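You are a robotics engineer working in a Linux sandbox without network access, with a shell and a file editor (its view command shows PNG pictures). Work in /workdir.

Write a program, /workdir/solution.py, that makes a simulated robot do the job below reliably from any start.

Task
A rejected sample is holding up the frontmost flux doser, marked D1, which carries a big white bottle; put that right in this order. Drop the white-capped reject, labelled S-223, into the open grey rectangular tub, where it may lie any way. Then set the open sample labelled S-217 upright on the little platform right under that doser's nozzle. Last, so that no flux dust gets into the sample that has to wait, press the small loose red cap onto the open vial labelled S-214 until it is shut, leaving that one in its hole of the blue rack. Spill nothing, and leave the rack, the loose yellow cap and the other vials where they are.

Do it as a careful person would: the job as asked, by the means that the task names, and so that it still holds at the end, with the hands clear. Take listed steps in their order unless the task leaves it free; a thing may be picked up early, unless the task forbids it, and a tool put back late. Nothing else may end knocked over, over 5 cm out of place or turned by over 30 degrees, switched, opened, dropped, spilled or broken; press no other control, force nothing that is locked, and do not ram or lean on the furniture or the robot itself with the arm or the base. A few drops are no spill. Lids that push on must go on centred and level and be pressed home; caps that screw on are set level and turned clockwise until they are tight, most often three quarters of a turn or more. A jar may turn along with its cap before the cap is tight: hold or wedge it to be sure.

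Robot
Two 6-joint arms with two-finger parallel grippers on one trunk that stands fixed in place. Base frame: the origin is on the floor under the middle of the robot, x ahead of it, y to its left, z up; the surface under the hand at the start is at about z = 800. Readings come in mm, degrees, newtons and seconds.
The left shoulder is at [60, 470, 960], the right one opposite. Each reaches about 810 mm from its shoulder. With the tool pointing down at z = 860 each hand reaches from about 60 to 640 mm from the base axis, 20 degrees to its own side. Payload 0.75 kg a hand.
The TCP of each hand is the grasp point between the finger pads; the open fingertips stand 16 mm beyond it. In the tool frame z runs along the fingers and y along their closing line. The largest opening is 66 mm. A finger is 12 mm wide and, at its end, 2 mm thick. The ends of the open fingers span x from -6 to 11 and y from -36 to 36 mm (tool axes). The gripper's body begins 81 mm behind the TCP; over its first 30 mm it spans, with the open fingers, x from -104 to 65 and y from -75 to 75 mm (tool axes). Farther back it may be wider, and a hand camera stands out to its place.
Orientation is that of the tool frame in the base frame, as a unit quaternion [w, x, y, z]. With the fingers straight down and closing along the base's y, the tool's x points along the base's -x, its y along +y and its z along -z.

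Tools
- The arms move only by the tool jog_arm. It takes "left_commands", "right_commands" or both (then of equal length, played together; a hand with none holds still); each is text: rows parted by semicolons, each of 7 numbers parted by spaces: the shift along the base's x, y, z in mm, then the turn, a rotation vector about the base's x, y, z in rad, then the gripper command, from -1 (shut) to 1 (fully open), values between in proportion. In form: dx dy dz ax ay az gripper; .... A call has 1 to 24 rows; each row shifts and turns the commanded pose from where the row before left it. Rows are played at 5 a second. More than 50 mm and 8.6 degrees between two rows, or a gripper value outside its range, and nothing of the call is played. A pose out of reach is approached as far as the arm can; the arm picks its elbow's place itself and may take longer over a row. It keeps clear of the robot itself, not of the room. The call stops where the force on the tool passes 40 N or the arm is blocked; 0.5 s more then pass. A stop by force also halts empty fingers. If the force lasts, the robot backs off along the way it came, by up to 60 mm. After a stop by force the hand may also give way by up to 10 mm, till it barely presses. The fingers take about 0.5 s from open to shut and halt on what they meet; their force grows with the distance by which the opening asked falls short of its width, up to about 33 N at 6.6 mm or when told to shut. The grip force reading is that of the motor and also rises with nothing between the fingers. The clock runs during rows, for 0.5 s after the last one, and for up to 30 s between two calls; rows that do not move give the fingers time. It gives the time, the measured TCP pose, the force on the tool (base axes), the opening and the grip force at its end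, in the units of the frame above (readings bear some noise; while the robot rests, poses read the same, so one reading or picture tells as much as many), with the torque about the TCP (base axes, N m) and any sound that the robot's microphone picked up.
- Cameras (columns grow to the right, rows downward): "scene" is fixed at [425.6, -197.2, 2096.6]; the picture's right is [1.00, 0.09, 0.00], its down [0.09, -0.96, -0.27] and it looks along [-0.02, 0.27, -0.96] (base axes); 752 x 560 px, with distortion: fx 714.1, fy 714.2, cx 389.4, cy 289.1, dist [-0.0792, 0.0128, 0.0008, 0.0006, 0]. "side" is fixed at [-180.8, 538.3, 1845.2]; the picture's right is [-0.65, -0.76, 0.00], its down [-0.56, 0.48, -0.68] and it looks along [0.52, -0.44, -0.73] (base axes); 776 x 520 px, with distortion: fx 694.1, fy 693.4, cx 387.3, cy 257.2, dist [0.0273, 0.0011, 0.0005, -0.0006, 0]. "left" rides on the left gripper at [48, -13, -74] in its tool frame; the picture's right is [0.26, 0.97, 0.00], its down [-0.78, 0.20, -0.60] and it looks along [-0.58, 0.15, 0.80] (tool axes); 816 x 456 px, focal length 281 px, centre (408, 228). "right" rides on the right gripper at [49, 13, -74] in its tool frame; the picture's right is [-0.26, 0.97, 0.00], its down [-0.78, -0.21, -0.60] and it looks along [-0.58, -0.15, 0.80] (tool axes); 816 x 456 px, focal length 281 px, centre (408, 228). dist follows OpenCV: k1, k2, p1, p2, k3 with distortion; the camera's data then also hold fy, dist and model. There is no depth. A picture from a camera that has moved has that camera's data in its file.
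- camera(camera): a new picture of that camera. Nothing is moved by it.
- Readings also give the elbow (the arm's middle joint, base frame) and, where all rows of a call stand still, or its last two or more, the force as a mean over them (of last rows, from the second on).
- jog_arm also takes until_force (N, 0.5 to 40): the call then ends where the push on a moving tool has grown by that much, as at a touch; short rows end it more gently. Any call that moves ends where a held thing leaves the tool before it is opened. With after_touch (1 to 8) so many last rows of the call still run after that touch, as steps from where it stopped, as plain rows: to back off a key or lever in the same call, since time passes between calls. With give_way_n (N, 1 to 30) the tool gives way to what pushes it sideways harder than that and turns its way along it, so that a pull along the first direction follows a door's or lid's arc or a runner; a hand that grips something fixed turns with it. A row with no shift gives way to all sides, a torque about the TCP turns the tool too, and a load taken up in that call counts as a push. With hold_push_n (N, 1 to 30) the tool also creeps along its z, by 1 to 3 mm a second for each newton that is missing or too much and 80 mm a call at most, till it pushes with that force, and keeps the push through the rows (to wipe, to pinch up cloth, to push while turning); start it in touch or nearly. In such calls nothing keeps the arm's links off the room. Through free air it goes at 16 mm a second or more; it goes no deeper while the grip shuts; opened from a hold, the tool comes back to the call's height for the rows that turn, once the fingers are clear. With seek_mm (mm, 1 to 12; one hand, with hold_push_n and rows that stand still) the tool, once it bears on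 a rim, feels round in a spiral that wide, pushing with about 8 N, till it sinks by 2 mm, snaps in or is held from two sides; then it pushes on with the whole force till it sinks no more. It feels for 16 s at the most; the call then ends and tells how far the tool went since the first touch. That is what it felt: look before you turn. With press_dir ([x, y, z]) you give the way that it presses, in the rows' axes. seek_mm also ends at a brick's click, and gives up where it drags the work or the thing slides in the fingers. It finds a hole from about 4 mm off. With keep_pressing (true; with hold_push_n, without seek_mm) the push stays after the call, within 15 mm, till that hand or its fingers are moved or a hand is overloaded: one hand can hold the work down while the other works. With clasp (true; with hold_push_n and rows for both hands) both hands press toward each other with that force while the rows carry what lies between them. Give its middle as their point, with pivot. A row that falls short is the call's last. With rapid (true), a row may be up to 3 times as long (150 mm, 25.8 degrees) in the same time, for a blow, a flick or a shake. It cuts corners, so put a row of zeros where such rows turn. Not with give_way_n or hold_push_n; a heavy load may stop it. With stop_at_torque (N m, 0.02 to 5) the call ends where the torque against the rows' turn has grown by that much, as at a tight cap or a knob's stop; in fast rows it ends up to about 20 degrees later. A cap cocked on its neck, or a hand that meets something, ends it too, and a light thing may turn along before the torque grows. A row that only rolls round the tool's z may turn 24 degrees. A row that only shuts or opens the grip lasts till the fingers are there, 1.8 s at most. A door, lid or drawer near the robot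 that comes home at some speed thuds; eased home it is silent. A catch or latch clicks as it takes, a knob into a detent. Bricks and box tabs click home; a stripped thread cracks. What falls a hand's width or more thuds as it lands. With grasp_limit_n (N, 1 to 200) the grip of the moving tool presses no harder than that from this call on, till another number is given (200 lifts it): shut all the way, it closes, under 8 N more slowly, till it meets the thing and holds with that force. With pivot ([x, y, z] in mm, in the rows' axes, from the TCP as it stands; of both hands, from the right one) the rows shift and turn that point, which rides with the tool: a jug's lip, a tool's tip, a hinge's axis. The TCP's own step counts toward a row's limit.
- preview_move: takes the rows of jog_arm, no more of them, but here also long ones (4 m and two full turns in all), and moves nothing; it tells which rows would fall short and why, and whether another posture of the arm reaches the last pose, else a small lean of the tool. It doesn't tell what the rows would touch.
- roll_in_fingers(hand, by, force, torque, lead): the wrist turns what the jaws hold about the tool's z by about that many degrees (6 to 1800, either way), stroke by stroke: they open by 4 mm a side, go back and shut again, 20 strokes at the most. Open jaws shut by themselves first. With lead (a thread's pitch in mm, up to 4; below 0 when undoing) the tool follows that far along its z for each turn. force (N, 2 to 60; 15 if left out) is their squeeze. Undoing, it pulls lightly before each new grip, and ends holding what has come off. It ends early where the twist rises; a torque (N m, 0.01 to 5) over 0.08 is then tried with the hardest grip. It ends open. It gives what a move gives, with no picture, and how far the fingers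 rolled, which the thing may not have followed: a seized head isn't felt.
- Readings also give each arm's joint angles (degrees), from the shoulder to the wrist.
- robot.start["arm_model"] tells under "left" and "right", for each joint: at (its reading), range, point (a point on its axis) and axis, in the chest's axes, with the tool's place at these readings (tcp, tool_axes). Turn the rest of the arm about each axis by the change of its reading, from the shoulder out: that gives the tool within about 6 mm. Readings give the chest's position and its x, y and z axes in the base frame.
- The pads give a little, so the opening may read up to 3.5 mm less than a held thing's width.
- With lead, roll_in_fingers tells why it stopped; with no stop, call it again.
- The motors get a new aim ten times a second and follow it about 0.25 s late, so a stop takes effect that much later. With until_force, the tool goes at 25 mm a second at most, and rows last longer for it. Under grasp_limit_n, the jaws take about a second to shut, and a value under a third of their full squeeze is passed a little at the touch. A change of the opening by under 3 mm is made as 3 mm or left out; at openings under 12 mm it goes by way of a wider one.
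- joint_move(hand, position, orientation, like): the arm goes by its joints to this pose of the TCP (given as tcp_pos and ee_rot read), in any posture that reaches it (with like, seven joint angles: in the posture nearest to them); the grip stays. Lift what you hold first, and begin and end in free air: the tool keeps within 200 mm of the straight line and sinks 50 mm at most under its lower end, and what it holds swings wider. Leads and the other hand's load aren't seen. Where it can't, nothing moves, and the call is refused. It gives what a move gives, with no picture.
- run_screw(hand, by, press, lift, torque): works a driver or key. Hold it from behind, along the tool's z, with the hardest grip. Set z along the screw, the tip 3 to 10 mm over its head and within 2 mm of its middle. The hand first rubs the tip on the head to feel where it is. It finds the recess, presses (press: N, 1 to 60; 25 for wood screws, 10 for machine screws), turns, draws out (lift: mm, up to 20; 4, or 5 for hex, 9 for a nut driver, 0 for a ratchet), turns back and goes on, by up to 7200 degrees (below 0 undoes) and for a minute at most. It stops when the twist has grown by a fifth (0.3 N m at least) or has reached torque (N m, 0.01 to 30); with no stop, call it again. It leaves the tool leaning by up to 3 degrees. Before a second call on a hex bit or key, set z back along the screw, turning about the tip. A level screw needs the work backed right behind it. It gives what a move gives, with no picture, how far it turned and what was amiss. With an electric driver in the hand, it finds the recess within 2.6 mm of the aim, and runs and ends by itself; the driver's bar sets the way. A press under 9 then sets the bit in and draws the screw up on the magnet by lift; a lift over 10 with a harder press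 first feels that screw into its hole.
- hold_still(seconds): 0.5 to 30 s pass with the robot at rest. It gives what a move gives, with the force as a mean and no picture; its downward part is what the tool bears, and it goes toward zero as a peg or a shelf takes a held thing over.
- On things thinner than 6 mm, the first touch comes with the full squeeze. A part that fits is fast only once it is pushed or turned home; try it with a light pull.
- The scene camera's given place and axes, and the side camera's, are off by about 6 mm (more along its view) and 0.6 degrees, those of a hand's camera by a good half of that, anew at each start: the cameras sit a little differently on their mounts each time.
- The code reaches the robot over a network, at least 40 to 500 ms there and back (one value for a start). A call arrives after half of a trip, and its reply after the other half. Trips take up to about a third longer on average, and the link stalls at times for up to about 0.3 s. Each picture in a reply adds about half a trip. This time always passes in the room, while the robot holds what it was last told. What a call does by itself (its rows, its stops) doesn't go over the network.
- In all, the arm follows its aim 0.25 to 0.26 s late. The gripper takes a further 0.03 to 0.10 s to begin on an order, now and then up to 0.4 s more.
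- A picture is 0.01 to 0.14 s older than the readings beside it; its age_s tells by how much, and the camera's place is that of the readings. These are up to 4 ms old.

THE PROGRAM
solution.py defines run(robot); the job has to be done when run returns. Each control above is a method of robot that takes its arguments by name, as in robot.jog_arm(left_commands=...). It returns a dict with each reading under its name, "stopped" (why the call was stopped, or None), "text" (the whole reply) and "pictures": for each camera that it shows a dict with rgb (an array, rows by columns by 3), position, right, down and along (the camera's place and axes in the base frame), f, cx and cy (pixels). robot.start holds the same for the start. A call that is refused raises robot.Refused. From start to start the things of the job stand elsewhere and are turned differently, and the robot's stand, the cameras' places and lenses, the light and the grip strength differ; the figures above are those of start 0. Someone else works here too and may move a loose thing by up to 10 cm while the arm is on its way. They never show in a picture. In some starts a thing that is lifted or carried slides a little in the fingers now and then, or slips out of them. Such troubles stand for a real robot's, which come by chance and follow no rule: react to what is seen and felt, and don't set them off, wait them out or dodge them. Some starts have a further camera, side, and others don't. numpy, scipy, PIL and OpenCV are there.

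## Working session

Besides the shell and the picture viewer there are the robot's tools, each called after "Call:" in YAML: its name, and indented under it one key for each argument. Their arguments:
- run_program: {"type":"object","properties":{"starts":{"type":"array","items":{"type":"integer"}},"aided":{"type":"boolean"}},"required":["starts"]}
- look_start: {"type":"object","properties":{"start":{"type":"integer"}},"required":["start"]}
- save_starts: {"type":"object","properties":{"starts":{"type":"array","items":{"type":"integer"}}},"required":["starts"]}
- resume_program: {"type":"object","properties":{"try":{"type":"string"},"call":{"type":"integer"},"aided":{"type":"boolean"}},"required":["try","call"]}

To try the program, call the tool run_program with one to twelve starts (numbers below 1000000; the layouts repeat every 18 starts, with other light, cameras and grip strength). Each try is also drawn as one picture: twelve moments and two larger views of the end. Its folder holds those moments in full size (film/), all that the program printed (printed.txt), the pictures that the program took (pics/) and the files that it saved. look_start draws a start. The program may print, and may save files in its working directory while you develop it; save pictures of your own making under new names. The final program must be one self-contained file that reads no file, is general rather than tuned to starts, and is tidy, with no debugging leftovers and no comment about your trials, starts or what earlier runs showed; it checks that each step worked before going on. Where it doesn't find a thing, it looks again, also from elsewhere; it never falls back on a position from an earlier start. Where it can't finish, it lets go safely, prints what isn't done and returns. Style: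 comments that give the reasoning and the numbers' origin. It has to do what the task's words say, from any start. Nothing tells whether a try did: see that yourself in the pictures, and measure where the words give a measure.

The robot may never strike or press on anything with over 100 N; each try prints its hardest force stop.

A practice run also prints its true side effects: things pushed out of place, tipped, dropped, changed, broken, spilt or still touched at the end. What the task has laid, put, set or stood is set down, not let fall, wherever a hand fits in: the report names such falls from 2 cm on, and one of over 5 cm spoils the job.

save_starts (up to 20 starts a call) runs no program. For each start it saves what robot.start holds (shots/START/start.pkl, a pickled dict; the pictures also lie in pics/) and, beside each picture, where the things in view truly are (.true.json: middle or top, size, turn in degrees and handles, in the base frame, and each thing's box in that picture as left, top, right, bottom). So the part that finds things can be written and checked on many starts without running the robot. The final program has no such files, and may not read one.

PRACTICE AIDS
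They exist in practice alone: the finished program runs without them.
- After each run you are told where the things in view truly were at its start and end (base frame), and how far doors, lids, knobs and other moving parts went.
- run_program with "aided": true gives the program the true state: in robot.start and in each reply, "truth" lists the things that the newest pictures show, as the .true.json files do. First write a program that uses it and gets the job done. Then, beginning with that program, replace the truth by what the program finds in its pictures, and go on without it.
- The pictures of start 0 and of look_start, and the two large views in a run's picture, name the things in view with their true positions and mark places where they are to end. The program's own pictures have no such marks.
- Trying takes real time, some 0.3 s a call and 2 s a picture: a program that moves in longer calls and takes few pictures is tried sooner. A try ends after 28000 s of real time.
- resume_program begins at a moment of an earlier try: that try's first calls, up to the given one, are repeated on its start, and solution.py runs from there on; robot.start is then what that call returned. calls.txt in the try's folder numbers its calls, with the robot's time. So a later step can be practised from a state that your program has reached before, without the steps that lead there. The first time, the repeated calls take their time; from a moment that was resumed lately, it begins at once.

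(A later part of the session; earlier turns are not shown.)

View /workdir/view/a.png

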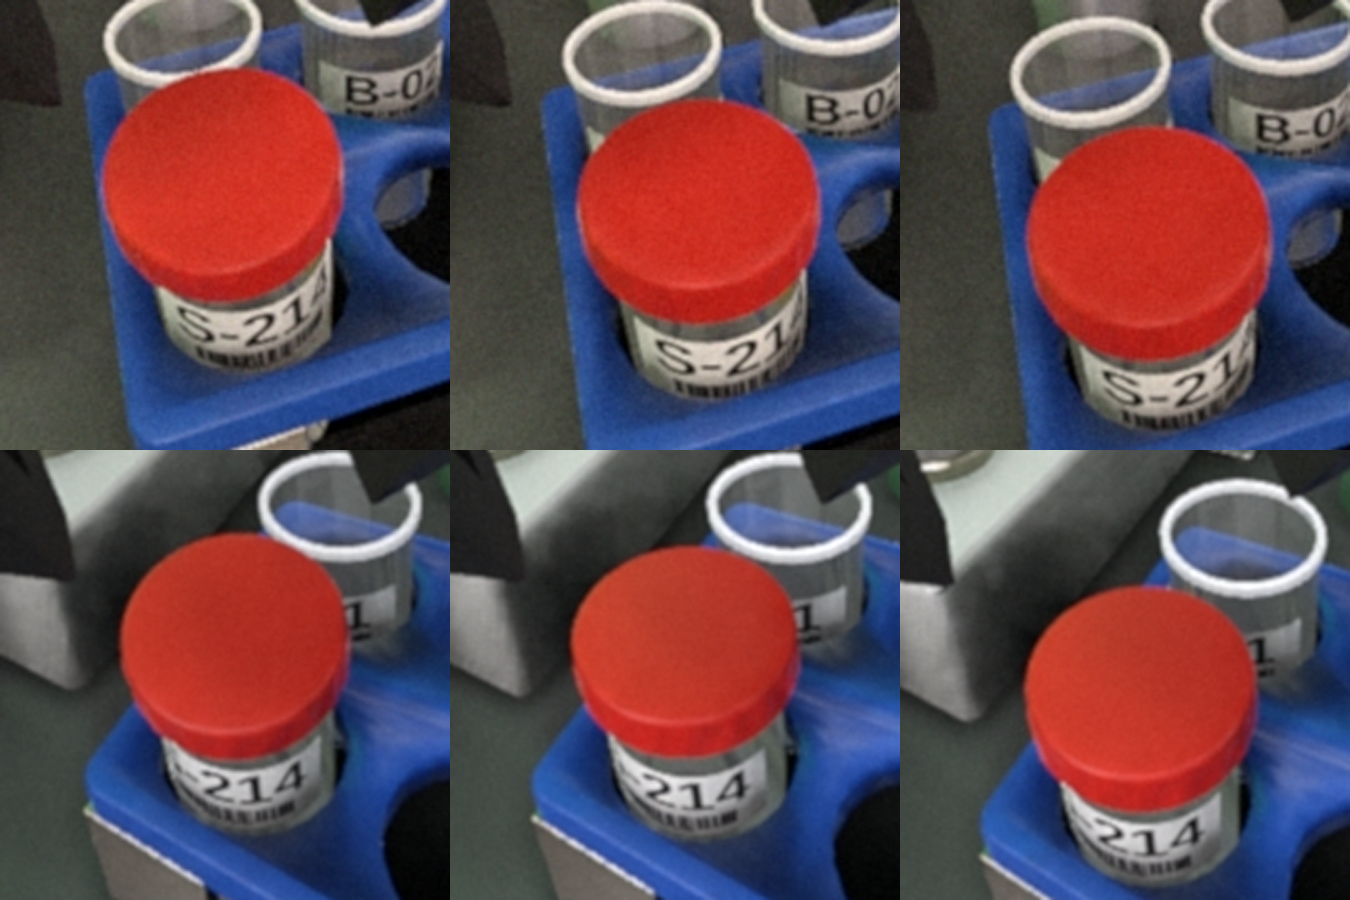

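```bash
cd /workdir && ls src tools && wc -l src/* && cat src/e_job.py
```

```text
src:
a_geom.py
b_see.py
c_find.py
d_arm.py
e_job.py
z_debug.py

tools:
ba.py
build.py
calseat.py
cams.pkl
common.py
crop.py
dev.py
evalall.py
evalscene.py
fake.py
fitcup.py
fitfinger.py
fittub.py
getfix.py
kin.py
log.py
manh.py
margins.py
mont.py
pnp.py
sh.sh
summ.py
trimlog.py
wire.py
    73 src/a_geom.py
   289 src/b_see.py
   300 src/c_find.py
   581 src/d_arm.py
   704 src/e_job.py
    34 src/z_debug.py
  1981 total


# ---------------------------------------------------------------------------
# The job
# ---------------------------------------------------------------------------
SIDE_PITCH = 25.0  # the hand then passes 19 mm under the doser's barrel, and its camera 19 mm over the bench
CAP_PITCH = 65.0  # steep enough for the hand's camera to clear the bench and the rack's vials
CAP_LEAN = 10.0  # the cap's near edge then hangs 6 mm lower than its far one
FINGERTIP = np.array([4.5, 0.0, 16.0])  # the middle of the fingers' ends, in tool axes
CAP_HOLD = np.array([6.4, 0.0, 16.0])  # just inside the pads' lower corner, where they overlap the cap most
FINGER_EDGE = np.array([8.3, 0.0, 16.0])  # the fingers' lowest point while the hand leans
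PARKING = {"left": (190, 510, 1120), "right": (190, -510, 1120)}  # beside the bench, out of the cameras' way
ATTEMPTS = 8


class Job:
    """What is known of the bench, and the three steps. Each step can be begun again at any point."""

    def __init__(self, robot):
        self.robot = robot
        self.left, self.right = Arm(robot, "left"), Arm(robot, "right")
        self.left.other, self.right.other = self.right, self.left
        self.room, self.machine = Room(), None
        self.first_view = Picture(robot.start["pictures"]["scene"])
        self.spot_machine(self.first_view)
        for arm in (self.left, self.right):
            # A hand may begin nearer to the machine than the fixed camera's error of up to 25 mm,
            # or inside one of the coarse boxes. Back toward its shoulder there is room.
            free = arm.clearance(self.room, arm.here[None], leeway=np.inf)[0]
            if free < 25:
                arm.way_out = [shifted(arm.here, heading(bearing(arm.link.shoulder - arm.tcp)) * (60 - free))]
        # Where things were last seen: the middles of the tub's opening, of rims and of the cap's top.
        self.tub = self.tub_yaw = self.sample = self.cap = self.waiting = self.rims = self.fallen = None
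        self.reject_is_out = self.sample_is_set = self.cap_is_on = False
        self.hidden_tub = np.zeros(3)  # where the tub stood when the hand last hid all of it

    # --- looking round ---

    def look(self, arm):
        return arm.look(self.machine.yaw if self.machine else 0.0)

    def back_out(self, arm):
        while arm.way_out:
            arm.slide(arm.way_out[-1], 8)
            del arm.way_out[-1]  # only now, so that no corner is cut after a stop

    def park(self, arm):
        self.back_out(arm)
        parked = pose_of(PARKING[arm.hand], 0, arm.held.pitch if arm.held else 90)  # nothing held is tipped
        if arm.held:
            parked[0] += 130 * np.cos(np.radians(parked[4]))  # so that the wrist has room
        if np.abs(arm.here - parked).max() > 15:
            arm.travel(self.room, parked)

    def fixed_view(self, camera="scene"):
        picture = Picture(self.robot.camera(camera=camera)["pictures"][camera])
        keep(picture)  # DBG
        return picture

    def views(self):
        """Pictures of the bench: from the fixed cameras first, then from the empty hands held over it."""
        for camera in ("scene", "side"):
            if camera in self.robot.start["pictures"]:
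                yield self.fixed_view(camera)
        for arm, side in ((self.left, 1), (self.right, -1)):
            if not arm.held:
                arm.open(arm.OPEN, 1)
                for x, y, pitch in ((240, 280, 80), (240, 90, 80), (330, 170, 95)):
                    arm.travel(self.room, pose_of((x, side * y, 1070), -side * 15, pitch))
                    yield self.look(arm)
                self.park(arm)

    def look_for(self, *needed):
        """Find the loose things anew, with both arms out of the way. Returns those of the needed
        ones that no view shows."""
        self.park(self.left)
        self.park(self.right)
        # S-217 comes after the things that could be taken for it: the reject and the rack's vials.
        spotters = {"the tub": self.spot_tub, "S-223": self.spot_reject, "the rack": self.spot_rack,
                    "S-214": self.spot_waiting, "S-217": self.spot_sample, "the red cap": self.spot_cap}
        if "S-223" not in needed:
            del spotters["S-223"]
        for picture in self.views():
            if self.machine or self.spot_machine(picture):
                self.machine.adopt(picture)
                spotters = {name: spot for name, spot in spotters.items() if not spot(picture)}
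            note("survey: missing", [name for name in needed if name in spotters], "tub", self.tub, self.tub_yaw, "sample", self.sample, "cap", self.cap, "waiting", self.waiting)  # DBG
            if not spotters.keys() & needed:
                break
        self.park(self.left)
        self.park(self.right)
        return [name for name in needed if name in spotters]

    def survey(self, *needed):
        missing = self.look_for(*needed)
        if missing:
            raise Stuck("cannot find " + " and ".join(missing))

    def spot_machine(self, picture):
        self.machine = find_machine(picture)
        if self.machine:
            self.room.put_machine(self.machine)
        return self.machine is not None

    def spot_tub(self, picture):
        score, middle, yaw = find_tub(picture, self.machine.bench_places(3, TUB_H, 25), self.reject_is_out)
        if score > 0.72:
            self.tub, self.tub_yaw = middle, yaw
            self.room.put("tub", middle, yaw, TUB_L, TUB_W, BENCH_Z + TUB_H)
        return score > 0.72

    def spot_reject(self, picture):
        """Out of its cup it is in the tub or, if it has slipped from the fingers, on the bench."""
        def is_free(place):  # under the left arm's ways, with no known thing in the line of sight
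            sight = place + np.outer(np.linspace(0, 120, 25), picture.pos - place) / (picture.pos - place)[2]
            return (apart(place, self.left.link.shoulder) < 750 and self.machine.free_bench(place[None], 0)[0]
                    and self.room.distance(sight).min() > 0)

        self.fallen = None
        self.room.boxes.pop("S-223", None)
        if self.spot_tub(picture) and tub_is_filled(picture, self.tub, self.tub_yaw):
            return True
        self.fallen = find_fallen(picture, self.first_view, is_free)
        note("fallen", self.fallen and (self.fallen[0], self.fallen[1][:, 2]))  # DBG
        if self.fallen:
            self.room.put("S-223", self.fallen[0], 0, 2 * CAP_R, 2 * CAP_R, self.fallen[0][2])
        return self.fallen is not None

    def spot_rack(self, picture):
        rack = find_rack(picture, self.machine)
        if rack:
            self.room.put("rack", *rack, RACK_L, RACK_W, BENCH_Z + RACK_FLOOR + VIAL_H + CAP_LID)
        return rack is not None

    def spot_sample(self, picture):
        """S-217 is the one open vial that stands on the bench itself."""
        if "rack" not in self.room.boxes:
            return False
        places = self.machine.bench_places(2, VIAL_H, 10)
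        yellow = picture.sample("yellow", picture.project(places)) > 0.4  # the yellow cap's edge shines like a rim
        score, rim = find_rims(picture, places[~yellow & (self.room.distance(places - UP * 30, ["S-217"]) > 8)], 1)[0]
        if score > 0.6:
            self.sample = rim
            self.room.put("S-217", rim, 0, 2 * VIAL_R, 2 * VIAL_R, BENCH_Z + VIAL_H)
        return score > 0.6

    def spot_cap(self, picture):
        caps = [cap for cap in find_caps(picture, "red", BENCH_Z + CAP_H)
                if self.machine.free_bench(cap[None], 10)[0] and self.room.distance(cap[None])[0] > 8]
        if caps:
            self.cap = caps[0]
        return bool(caps) or self.cap_is_on

    def spot_waiting(self, picture):
        """The samples stand in the rack's front row, with the blanks behind them. S-214 is the
        one that is open, or on which the red cap has been laid."""
        rack = find_rack(picture, self.machine)
        if rack is None:
            return False
        middle, yaw = rack
        holes = at_height(middle, BENCH_Z + RACK_FLOOR + VIAL_H) + rack_holes(yaw)
        places = (holes[:, None] + grid(span(7.5, 1.5), span(7.5, 1.5), [0])).reshape(-1, 3)
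        rims = [rim for score, rim in find_rims(picture, places, 6) if score > 0.65]
        caps = [cap - UP * CAP_LID for cap in find_caps(picture, "red", holes[0, 2] + CAP_LID)
                if np.linalg.norm(holes - cap, axis=1).min() < 14]
        back = heading(yaw + 90) * np.sign(heading(yaw + 90) @ heading(self.machine.yaw))
        front = [vial for vial in caps or rims if (vial - middle) @ back < 0]
        if front and rims:
            self.waiting, self.rims, self.cap_is_on = front[0], np.array(rims), bool(caps)
        return bool(front and rims)

    def sight(self, arm, outline_from, place, least, name, extra=5.0, needed=True):
        """Fix the hand's position on a thing that should be at this place, and return the picture.

        It is only looked for as far off as the readings' error can explain, or `extra` mm more:
        beyond that it has been moved, and the fixed camera has to tell where to.
        """
        picture = self.look(arm)
        reach = 2.5 * arm.spread() + extra
        share, found = locate(picture, outline_from, place, reach, min(reach, 18))
        note("  sight", name, share, found - place, "reach %.0f" % reach)  # DBG
        if share > least and np.linalg.norm(found - place) < reach:
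            arm.fix(picture, found - place)
        elif needed:
            arm.unsettle(8, 0.3)
            raise Again("%s is not seen where it was" % name)
        return picture

    def gauge(self, arm, picture, outline_from, searches, least):
        """Measure by its top how the held thing sits: it shifts as the fingers shut, and may slide
        or turn between them. Searches: (mm, degrees), tried in turn."""
        held = arm.held
        for reach, lean in searches:
            upright = Rotation.align_vectors([arm.axes @ held.axis], [UP])[0].as_matrix()
            share, top, turn = locate_leaning(picture, outline_from, arm.in_room(held.top), reach,
                                              upright, arm.axes[:, 1], lean)
            note("  gauge", share, "top", arm.in_hand(top) - held.top, "lean", float(np.degrees(np.arcsin(np.cross(held.axis, arm.axes.T @ turn[:, 2])[1]))))  # DBG
            top, axis = arm.in_hand(top), arm.axes.T @ turn[:, 2]
            if share > least and abs(top[1]) < 3 and np.linalg.norm(np.cross(top, axis)) < 13:  # between the pads
                held.seen(top, axis, arm.in_hand(picture.pos))
                note("    held", held.top, held.pitch)  # DBG
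                return

    def vial_grasp(self, name, top, pitch, under=14.0, enough=25.0):
        """(clearance, poses) of the best grasp so far under the top of a vial on the bench, and of the way down."""
        azimuths = span(120, 5)
        plans = [[pose_of(top + UP * (up - under) - heading(azimuth) * 4 * (pitch < 45), azimuth, pitch)
                  for up in (0, 25, under + 41)] for azimuth in azimuths]
        awkward = 0.02 * np.abs(azimuths - bearing(top - self.left.link.shoulder))
        return self.left.best(self.room, plans, [name, "bench"], awkward, enough, gap=56)

    def take_vial(self, name, top, outline_from, plan):
        """Take a vial from the bench, after a look from above and one from just over the grasp."""
        arm = self.left
        grasp, _, above = plan
        arm.open(56, 1)
        arm.travel(self.room, aimed(top, grasp[3], max(grasp[4], 50), [0, 0, 90]))
        self.sight(arm, outline_from, top, 0.6, name)
        arm.slide(above)
        self.sight(arm, outline_from, top, 0.3, name)  # from here a rim may have the white panel behind it
        arm.way_out = [above]
        arm.slide(grasp)
        arm.settle(1.5, 4)
        arm.grasp(name, at_height(top, BENCH_Z), 2 * VIAL_R, top[2] - BENCH_Z)
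        del self.room.boxes[name]
        self.back_out(arm)

    def set_down(self, arm, wanted=lambda spot: True):
        """Stand what the arm holds on the nearest free and wanted spot of the bench."""
        self.back_out(arm)
        held = arm.held
        spots = self.machine.to_world(grid(np.arange(-440, -199, 30), np.arange(-560, 41, 30), [BENCH_Z]))
        spots = spots[self.room.distance(spots + UP * 30) > 50]
        if self.cap is not None and held.name != "the red cap":
            spots = spots[np.linalg.norm(spots - self.cap, axis=1) > 90]
        for spot in spots[np.argsort(np.linalg.norm(spots - arm.tcp, axis=1))]:
            azimuths = span(120, 10)
            plans = [[held.upright(spot + UP * up, azimuth) for up in (0, 25, 55)] for azimuth in azimuths]
            awkward = 0.02 * np.abs(azimuths - arm.pose[3])
            free, (down, hover, above) = arm.best(self.room, plans, ["bench"], awkward, gap=56)
            if free > 24 and wanted(spot):
                break
        else:
            raise Stuck("there is no free spot for %s" % held.name)
        note("set down", down)  # DBG
        arm.travel(self.room, hover)
        arm.way_out = [above]
        arm.slide(shifted(down, -UP * 8), 3, touch=True)  # past any error of height, so that it stands
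        arm.relax()
        arm.open(56, 4)
        self.back_out(arm)

    # --- at the doser ---

    def fix_on_doser(self, least, with_reject=False, **how):
        return self.sight(self.left, lambda eye: doser_outline(eye, with_reject), self.machine.origin,
                          least, "D1", **how)

    def doser_azimuth(self, height, pitch):
        """The direction from which to reach a vial in the cup at this height. The farther from the right,
        the more room beside the mixer; but the straighter the elbow, whose friction then reads like a push."""
        seat, azimuths = self.machine.origin + UP * (SEAT_Z + height), np.arange(10, 26, 2.5)
        plans = [[pose_of(seat - heading(azimuth) * back + UP * up, azimuth, pitch)
                  for back, up in ((4, 0), (4, 21), (50, 21))] for azimuth in azimuths + self.machine.yaw]
        free, plan = self.left.best(self.room, plans, DOSER_PARTS, 0.1 * azimuths, enough=28, fingers=False)
        note("doser plan", free, plan[0])  # DBG
        if free < 5:
            raise Stuck("D1 is out of reach")
        return plan[0, 3]

    def view_doser(self):
        """Look at the doser from 130 mm off, well clear of it whatever the readings' error."""
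        arm = self.left
        arm.open(arm.OPEN, 1)
        views = [[pose_of(self.machine.origin + UP * 1055 - heading(azimuth) * 130, azimuth, SIDE_PITCH)]
< truncated lines 317-444 >
            self.reject_is_out = False  # the cup is the one place left
            raise Again("S-223 is not seen in the tub")
        if self.fallen:
            top, turn = self.fallen
            if turn[2, 2] > 0.5:
                self.take_standing_reject(top)
            else:
                self.take_lying_reject(top, turn[:, 2])
            raise Again("S-223 has fallen beside the tub")

    # --- step 2: S-217 ---

    def fetch_sample(self):
        """Take S-217 from the side, as the doser needs. Where the tub or the panel is in the way
        of that, first move it to a free spot with a grasp from above."""
        for _ in range(3):
            self.survey("the tub", "S-217")
            free, plan = self.vial_grasp("S-217", self.sample, SIDE_PITCH, enough=35)
            note("side plan", free, plan[0])  # DBG
            if free > 18:
                return self.take_vial("S-217", self.sample, rim_outline, plan)
            free, plan = max((self.vial_grasp("S-217", self.sample, pitch) for pitch in (90, 75, 60)),
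                             key=lambda grasp: min(grasp[0], 15))
            note("steep plan", free, plan[0])  # DBG
            if free < 0:
                break
            self.take_vial("S-217", self.sample, rim_outline, plan)
            self.gauge(self.left, self.look(self.left), rim_outline, [(12, 10)], 0.8)
            self.set_down(self.left,
                          lambda spot: self.vial_grasp("S-217", spot + UP * VIAL_H, SIDE_PITCH, enough=45)[0] > 40)
        raise Stuck("there is no room to take S-217")

    def seat_sample(self):
        """The vial has to pass between the cup's edge and the nozzle, with 6 mm to spare above and
        below, and then down into a bore that is 3 mm wider on each side."""
        arm, held, seat = self.left, self.left.held, self.machine.origin + UP * SEAT_Z
        azimuth = self.doser_azimuth(48, held.pitch)

        def over_seat(height, back=0.0):
            return held.upright(seat + UP * height - heading(azimuth) * back, azimuth)

        def foot_from_seat():
            self.gauge(arm, self.fix_on_doser(0.25, needed=False), rim_outline, [(8, 5), (22, 25)], 0.7)
            note("  miss", arm.in_room(held.foot) - seat, truly(arm, "sample vial", seat))  # DBG
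            return arm.in_room(held.foot) - seat

        self.back_out(arm)
        arm.travel(self.room, over_seat(21, 70))
        self.fix_on_doser(0.35, extra=15)
        for _ in range(8):
            arm.way_out = [over_seat(21, 45)]
            self.back_out(arm)
            if abs(foot_from_seat()[2] - 21) > 4:
                continue
            if not 10 < held.pitch < 31:  # beyond that the hand meets the barrel, or the arm the mixer
                self.set_down(arm)
                raise Again("S-217 has turned in the fingers")
            arm.way_out = [over_seat(21, 45), over_seat(21)]
            # Stopping just short lets the joints go on in the same direction, which keeps them exact.
            arm.slide(over_seat(21, 1.5), 8)
            if np.hypot(*foot_from_seat()[:2]) > 4.5:
                continue
            way_down = np.r_[between(arm.here, over_seat(17), 1.5, 1), eased(over_seat(17), over_seat(-4), 4)]
            arm.follow(way_down, touch=True)
            if foot_from_seat()[2] < 5:
                break
            arm.slide(over_seat(20), 6)  # it stands on the cup's edge
        else:
            raise Again("S-217 does not go into the cup")
        arm.relax()
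        arm.open(50, 4)
        self.sample_is_set = True
        arm.way_out = [shifted(arm.here, UP * 4 - heading(azimuth) * 55)]
        self.back_out(arm)
        return self.fix_on_doser(0.3)

    def set_sample(self):
        """The step is only done once S-217's rim is seen where it is when the vial stands in the cup."""
        if self.sample_is_set:
            picture = self.view_doser()
        else:
            if not self.left.held:
                self.fetch_sample()
            picture = self.seat_sample()
        if not self.stands_in_cup(picture, rim_outline, VIAL_H, 0.65):
            raise Again("S-217 is not seen under the nozzle")

    # --- step 3: the cap ---

    def cap_grasp(self, cap, pitches):
        """(clearance, poses) of the best grasp on the cap at this place, and of the way down."""
        options = grid(np.arange(-60, 91, 5), pitches)
        plans = [[aimed(at_height(cap, BENCH_Z + up), azimuth, pitch, CAP_HOLD) for up in (1, 21, 70)]
                 for azimuth, pitch in options]
        outward = bearing(cap - self.right.link.shoulder)
        awkward = np.abs(options[:, 0] - outward) * 0.05 + (options[:, 1] - CAP_PITCH) * 2
        return self.right.best(self.room, plans, ["bench"], awkward, gap=56)

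    def take_cap(self):
        """Take it between the very fingertips, which leaves its underside free for the vial's rim."""
        arm = self.right
        free, (grasp, hover, view) = self.cap_grasp(self.cap, [CAP_PITCH, 78, 90])
        note("cap plan", free, grasp)  # DBG
        if free < -5:
            raise Stuck("there is no room to take the red cap")
        arm.open(56, 1)
        arm.travel(self.room, view)
        self.sight(arm, cap_outline, self.cap, 0.7, "the red cap")
        arm.slide(hover)
        self.sight(arm, cap_outline, self.cap, 0.7, "the red cap")
        arm.way_out = [view]
        arm.slide(shifted(grasp, UP * 5), 6)
        arm.settle(1.2)
        # The cap is only 8 mm high, so the fingertips go down onto the bench. Then the push is
        # taken off them, so that they can slide shut.
        arm.slide(shifted(grasp, -UP * 4), 4, touch=True)
        arm.relax()
        arm.grasp("the red cap", at_height(self.cap, BENCH_Z), 2 * CAP_R, CAP_H)
        arm.deepen_hold(FINGER_EDGE)  # the hand may creep up while they shut, and every millimetre of hold counts
        # They also drag a little, which shifts hand and cap; against the dark bench it shows well by how much.
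        share, top = locate(self.look(arm), cap_outline, arm.in_room(arm.held.top), 8)
        note("  cap in hand", arm.held.top, share, arm.in_hand(top), "F", arm.force)  # DBG
        if share > 0.7:
            arm.held.foot = arm.in_hand(top) - arm.held.axis * CAP_H
        self.back_out(arm)
        if grasp[4] > CAP_PITCH:  # a steeper hand may not reach the rack
            raise Again("the red cap has to be moved to a free spot first")

    def rack_azimuth(self):
        """Diagonally to the rack's rows the fingers pass between the neighbouring vials."""
        options = self.machine.yaw + np.array([45, 35, 55, 25, 0, -45, 90])
        plans = [[aimed(self.waiting + UP * up, azimuth, CAP_PITCH - lean, FINGERTIP)
                  for up, lean in ((55, 0), (-5, 0), (-5, CAP_LEAN))] for azimuth in options]
        free, plan = self.right.best(self.room, plans, ["rack"], np.arange(len(options)) * 2, gap=46)
        note("rack plan", free, plan[1])  # DBG
        if free < 5:
            raise Stuck("S-214 is out of reach")
        return plan[0, 3]

    def fix_on_rack(self):
        """One rim could be taken for its neighbour, 42 mm on, but the pattern of them all cannot."""
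        arm, azimuth, middles = self.right, self.rack_azimuth(), self.rims - self.waiting
        view = self.rims.mean(0) + UP * 85 - heading(azimuth) * 30  # they show between picture's edge and fingertips
        arm.travel(self.room, aimed(view, azimuth, CAP_PITCH, FINGERTIP))
        self.sight(arm, lambda eye: rims_outline(eye, middles), self.waiting, 0.6, "the rack", extra=20)

    def cap_has_slid(self):
        """A slide down the fingers shows across the line of sight, where a picture is good to 0.5 mm."""
        arm = self.right
        picture, expected = self.look(arm), arm.in_room(arm.held.top)
        share, top = locate(picture, cap_outline, expected, 7)
        level = picture.pos + (top - picture.pos) * apart(expected, picture.pos) / apart(top, picture.pos)
        note("  watch", share, "slid %.1f" % (expected - level)[2], top - expected)  # DBG
        return share > 0.6 and level[2] < expected[2] - 1.6

    def carry_cap(self, goal):
        """The fingertips overlap it by only 6 mm, and it must not fall among the vials. So it is
        watched on its way, and if it slides while the bench is nearer than the goal, taken anew."""
        arm = self.right
        for corner in arm.route(self.room, goal):
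            for pose in between(arm.here, corner, 50, 20):
                if apart(arm.tcp, goal) > 45 and self.cap_has_slid():
                    raise Again("the red cap slides out of the fingers")
                arm.slide(pose, 25)

    def lay_cap_on(self):
        """Held level, the cap has only 1.3 mm of play round the rim. So it is put on leaning, with its
        near edge down beside the vial, and pushed on till that edge meets the glass. This allows
        for 3 mm of error, as the vial gives way in its hole. Let go, the far edge drops into place."""
        arm, held, rim = self.right, self.right.held, self.waiting
        azimuth = self.rack_azimuth()

        def over_rim(height, ahead=0.0):
            return aimed(rim + UP * height + heading(azimuth) * ahead, azimuth, held.pitch - CAP_LEAN, held.foot)

        self.carry_cap(held.upright(rim + UP * 45, azimuth))
        self.sight(arm, rim_outline, rim, 0.6, "S-214")
        arm.way_out = [arm.pose]
        arm.slide(over_rim(25, -5.5), 8)
        picture = self.sight(arm, rim_outline, rim, 0.4, "S-214")
        self.gauge(arm, picture, cap_outline, [(6, 10), (12, 25)], 0.7)
        rim = rim + heading(azimuth) * BIAS[0] + heading(azimuth + 90) * BIAS[1] + UP * BIAS[2]  # DBG
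        arm.slide(over_rim(10, -5.5), 6)
        arm.settle(1.2, 4, tries=4)
        note(" settled", arm.in_room(held.foot) - rim, truly(arm, "vial cap", rim), truly(arm, "sample vial", rim))  # DBG
        arm.slide(over_rim(-1, -5.5), 3, touch=True)
        note(" down", arm.in_room(held.foot) - rim, truly(arm, "vial cap", rim), truly(arm, "sample vial", rim))  # DBG
        for ahead in (2.3, 3.5, 5):  # friction may hold the hand back
            arm.slide(over_rim(-1, ahead), 2, touch=True)
            note(" hooked", arm.in_room(held.foot) - rim, truly(arm, "vial cap", rim), truly(arm, "sample vial", rim))  # DBG
            if (arm.in_room(held.foot) - rim) @ heading(azimuth) > 1.2:
                break
        arm.open(44, 4)
        self.cap_is_on = True
        arm.slide(held.upright(self.waiting + UP * 25, azimuth))

    def take_cap_off(self, top):
        arm = self.right
        azimuth, pitch = arm.pose[3:]
        arm.open(50)
        arm.slide(aimed(top + UP * 4, azimuth, pitch, FINGERTIP), 6)
        arm.settle(1.2, 4, tries=3)
        arm.slide(aimed(top - UP * 7, azimuth, pitch, FINGERTIP), 3)
        arm.grasp("the red cap", top - UP * CAP_H, 2 * CAP_R, CAP_H)
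        self.cap_is_on = False

    def see_cap_on(self):
        """(whether it lies level and centred, the middle of its top) of the cap on S-214."""
        expected = self.waiting + UP * (CAP_LID + 0.5)
        picture = self.look(self.right)
        share, top = locate(picture, cap_outline, expected, 7)
        # Caught on the rim at one side it leans by about 9 degrees, and its outline seems 4.5 mm higher.
        # Either measure may be off by half of that, so their mean decides.
        askew = (lean_of(picture, cap_outline, top) / 9 + abs(top[2] - expected[2]) / 4.5) / 2
        note("  cap lies", share, top - expected, truly(self.right, "vial cap", expected), "askew", float(askew))  # DBG
        if share > 0.6 and apart(top, expected) < 5 and askew < 0.58:
            return True, top
        caps = [cap for cap, size in picture.blobs("red", COLOURED, expected[2] + 2)
                if size > 25 and apart(cap, expected) < 15]
        if not caps:
            self.cap_is_on = self.right.snapped = False
            raise Again("the cap has not stayed on S-214")
        return False, caps[0]

    def press_cap(self):
        """Press the cap's middle with the shut fingertips; it snaps home at about 22 N."""
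        arm, rim = self.right, self.waiting
        azimuth, pitch = arm.pose[3:]

        def over(point):
            return aimed(point, azimuth, pitch, FINGER_EDGE)

        for most in (30, 36, 36, None):
            level, top = self.see_cap_on()
            arm.way_out = [over(rim + UP * 55)]
            if arm.snapped:
                return
            if not level:  # pressing would push it into the vial's mouth
                self.take_cap_off(top)
                raise Again("the cap lies askew")
            if most:
                arm.open(0)
                arm.slide(over(top + UP * 5), 6)
                arm.settle(1.2, 4, tries=4)
                arm.slide(over(top - UP * 3), 3, touch=True)
                arm.press(FINGER_EDGE, most)
                arm.slide(over(rim + UP * 28))
                arm.open(50)
        raise Stuck("the cap does not snap on")

    def shut_waiting(self):
        """The step is only done once the cap is heard to snap and is seen on the vial."""
        arm = self.right
        if arm.held:  # after any trouble its hold is in doubt; only a grasp on the bench gives a known one
            self.set_down(arm, lambda spot: self.cap_grasp(spot, [CAP_PITCH])[0] > 24)
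        self.survey("S-214", "the red cap")
        arm.open(56, 1)
        self.fix_on_rack()
        if self.cap_is_on:
            arm.slide(aimed(self.waiting + UP * 28, *arm.pose[3:], FINGER_EDGE))
        else:
            self.take_cap()
            self.lay_cap_on()
        self.press_cap()

    # --- the whole ---

    def attempt(self, step):
        for _ in range(ATTEMPTS):
            try:
                return step()
            except Again as trouble:
                reason = str(trouble)
                note("AGAIN", reason, self.left.gap, self.right.gap)  # DBG
        raise Stuck(reason)

    def withdraw(self, arm):
        """Stand down what the hand still holds, and take it out of the way."""
        if arm.held:
            self.set_down(arm)
        self.park(arm)


def run(robot):
    job = Job(robot)
    job.left.anchor()
    job.right.anchor()
    steps = [("drop S-223 into the tub", job.remove_reject), ("set S-217 under D1's nozzle", job.set_sample),
             ("shut S-214 with the red cap", job.shut_waiting)]
    try:
        while steps:
            job.attempt(steps[0][1])
            del steps[0]
        print("Done.")
    except (Stuck, robot.Refused) as trouble:
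        print("Stopped: %s. Not done: %s." % (trouble, "; ".join(name for name, _ in steps)))
    for arm in (job.left, job.right):
        try:
            job.attempt(lambda: job.withdraw(arm))
        except (Stuck, robot.Refused) as trouble:
            print("The %s arm stays where it is: %s." % (arm.hand, trouble))
```

```bash
cd /workdir && sed -n 295,450p src/e_job.py
```

```text
        self.view_doser()
        azimuth = self.doser_azimuth(40, SIDE_PITCH)
        grasp = pose_of(seat + UP * 40 - heading(azimuth) * 4, azimuth, SIDE_PITCH)
        outside = shifted(grasp, -heading(azimuth) * 50)
        arm.travel(self.room, outside)
        if not self.stands_in_cup(self.fix_on_doser(0.4, True), white_cap_outline, height, 0.6):
            self.reject_is_out = True
            raise Again("S-223 does not stand under the nozzle")
        arm.way_out = [outside]
        arm.slide(grasp)
        self.fix_on_doser(0.25, True, needed=False)
        arm.settle(1.5)
        arm.grasp("S-223", seat, 2 * VIAL_R, height)
        # The cup is 14.5 mm deep and the nozzle is 25 mm over the cap: the lift has to end in between,
        # at 19 mm. Its first stroke aims low, as the shoulder's friction can make it 7 mm longer.
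        arm.way_out = [shifted(outside, UP * 19), shifted(grasp, UP * 19)]
        rest = 15.0
        for _ in range(4):
            arm.slide(shifted(arm.here, UP * rest), 6)
            picture = self.fix_on_doser(0.2, needed=False)
            share, top = locate(picture, white_cap_outline, arm.in_room(arm.held.top), 15)
            if share > 0.65:
                arm.held.foot = arm.in_hand(top) - arm.held.axis * height
            rest = SEAT_Z + 19 - arm.in_room(arm.held.foot)[2]
            note("  lifted", share, float(19 - rest), arm.held.foot, truly(arm, "rejected sample vial", seat))  # DBG
            if rest < 3:
                break
        arm.way_out = [shifted(arm.here, UP * rest - heading(azimuth) * 50)]
        self.back_out(arm)
        self.reject_is_out = True

    def take_standing_reject(self, top):
        free, plan = max((self.vial_grasp("S-223", top, pitch, 25) for pitch in (SIDE_PITCH, 35, 45)),
                         key=lambda grasp: min(grasp[0], 15))
        note("fallen plan", free, plan[0])  # DBG
        if free < 3:
            raise Stuck("there is no room to take S-223 from the bench")
        self.take_vial("S-223", top, lambda eye: cap_outline(eye, "white"), plan)

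    def take_lying_reject(self, top, axis):
        """Take it across its glass, with the fingertips 2 mm over the bench. It turns into line as they shut."""
        arm = self.left
        options = grid(bearing(axis) + grid(span(180, 180), span(15, 15)).sum(1), [90, 75, 60, 105], [36, 26, 46])
        plans = [[pose_of(at_height(top - axis * along, BENCH_Z + FINGERTIP[2] + up), azimuth, pitch)
                  for up in (2, 25, 70)] for azimuth, pitch, along in options]
        free, plan = arm.best(self.room, plans, ["bench", "S-223"], np.abs(options[:, 1] - 90) * 0.2, gap=48)
        note("fallen plan", free, plan[0])  # DBG
        if free < 3:
            raise Stuck("there is no room to take S-223 from the bench")
        arm.open(48, 1)
        arm.travel(self.room, plan[2])
        cap = top - axis * CAP_H / 2
        shifts = [patch - cap for patch, size in self.look(arm).blobs("white", 0.6, cap[2])
                  if 18 < size < 45 and apart(patch, cap) < 40]
        note("  fallen shifts", shifts)  # DBG
        if not shifts:
            raise Again("S-223 is not seen where it lay")
        grasp, hover, view = shifted(plan, max(shifts, key=axis.dot))  # the label is white too, but lower down
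        arm.way_out = [view]
        arm.slide(hover)
        arm.slide(grasp, 6, touch=True)
        arm.grasp("S-223", at_height(grasp, BENCH_Z), 2 * VIAL_R, 2 * CAP_R)
        del self.room.boxes["S-223"]
        self.back_out(arm)

    def drop_reject(self):
        """Let it go with its foot inside the opening, so that it cannot bounce off the rim."""
        arm, held = self.left, self.left.held
        outward = bearing(self.tub - arm.link.shoulder)
        azimuths, depth = outward + span(60, 10), 10
        if held.height < VIAL_H:  # held lying, it only fits in lengthwise, and could meet the rim
            azimuths, depth = self.tub_yaw + grid(span(360, 180), span(20, 20)).sum(1), -5
        options = grid(azimuths, [90, 80, 70, 60])

        def plan(azimuth, pitch):
            """A view with the tub beside the vial in the picture; over the opening; and down till
            the vial's foot is inside. At a pitch of 40 the hand's camera stays over the rim."""
            return [aimed(self.tub, azimuth, pitch, [0, 85, 95])] + [
                aimed(self.tub + UP * up, azimuth, max(held.pitch, 40), held.foot) for up in (18, -depth)]

        awkward = (90 - options[:, 1]) * 0.2 + np.abs(options[:, 0] - outward - 30) * 0.05
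        free, (view, hover, low) = arm.best(self.room, [plan(*o) for o in options], ["tub"], awkward, enough=40)
        note("tub plan", free, view)  # DBG
        if free < 0:
            raise Stuck("the tub is out of reach")
        arm.travel(self.room, view)
        self.sight(arm, lambda eye: tub_outline(eye, self.tub_yaw), self.tub, 0.5, "the tub")
        above = shifted(hover, UP * 30)
        arm.follow(np.r_[between(arm.here, above, 25, 6), eased(above, hover, 12)])
        arm.way_out = [above]
        # The hand now hides most of the tub from the fixed camera, but some of its rim shows, and
        # must not have moved. If the tub then turns out to stand where it stood, it was only hidden.
        shown = far_tub_outline(self.tub_yaw).scores(self.fixed_view(), self.tub[None], 2)[0]
        note("  peek", float(shown))  # DBG
        if shown < 0.12 and apart(self.tub, self.hidden_tub) > 5:
            self.hidden_tub = self.tub
            raise Again("the tub is not seen under the hand")
        arm.slide(low)
        note("  low", truly(arm, "rejected sample vial", self.tub), truly(arm, "reject tub", self.tub))  # DBG
        arm.open(arm.OPEN, 4)

    def remove_reject(self):
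        """The step is only done once the reject is seen in the tub."""
        self.survey("the tub")
        if not (self.left.held or self.reject_is_out):
            self.take_reject()
        if self.left.held:
            self.drop_reject()
        if self.look_for("S-223"):
            self.reject_is_out = False  # the cup is the one place left
            raise Again("S-223 is not seen in the tub")
        if self.fallen:
            top, turn = self.fallen
            if turn[2, 2] > 0.5:
                self.take_standing_reject(top)
            else:
                self.take_lying_reject(top, turn[:, 2])
            raise Again("S-223 has fallen beside the tub")

    # --- step 2: S-217 ---

    def fetch_sample(self):
        """Take S-217 from the side, as the doser needs. Where the tub or the panel is in the way
        of that, first move it to a free spot with a grasp from above."""
        for _ in range(3):
            self.survey("the tub", "S-217")
            free, plan = self.vial_grasp("S-217", self.sample, SIDE_PITCH, enough=35)
            note("side plan", free, plan[0])  # DBG
            if free > 18:
                return self.take_vial("S-217", self.sample, rim_outline, plan)
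            free, plan = max((self.vial_grasp("S-217", self.sample, pitch) for pitch in (90, 75, 60)),
                             key=lambda grasp: min(grasp[0], 15))
            note("steep plan", free, plan[0])  # DBG
            if free < 0:
                break
            self.take_vial("S-217", self.sample, rim_outline, plan)
            self.gauge(self.left, self.look(self.left), rim_outline, [(12, 10)], 0.8)
            self.set_down(self.left,
                          lambda spot: self.vial_grasp("S-217", spot + UP * VIAL_H, SIDE_PITCH, enough=45)[0] > 40)
        raise Stuck("there is no room to take S-217")

    def seat_sample(self):
        """The vial has to pass between the cup's edge and the nozzle, with 6 mm to spare above and
        below, and then down into a bore that is 3 mm wider on each side."""
        arm, held, seat = self.left, self.left.held, self.machine.origin + UP * SEAT_Z
        azimuth = self.doser_azimuth(48, held.pitch)

        def over_seat(height, back=0.0):
            return held.upright(seat + UP * height - heading(azimuth) * back, azimuth)

        def foot_from_seat():
            self.gauge(arm, self.fix_on_doser(0.25, needed=False), rim_outline, [(8, 5), (22, 25)], 0.7)
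            note("  miss", arm.in_room(held.foot) - seat, truly(arm, "sample vial", seat))  # DBG
            return arm.in_room(held.foot) - seat

        self.back_out(arm)
```

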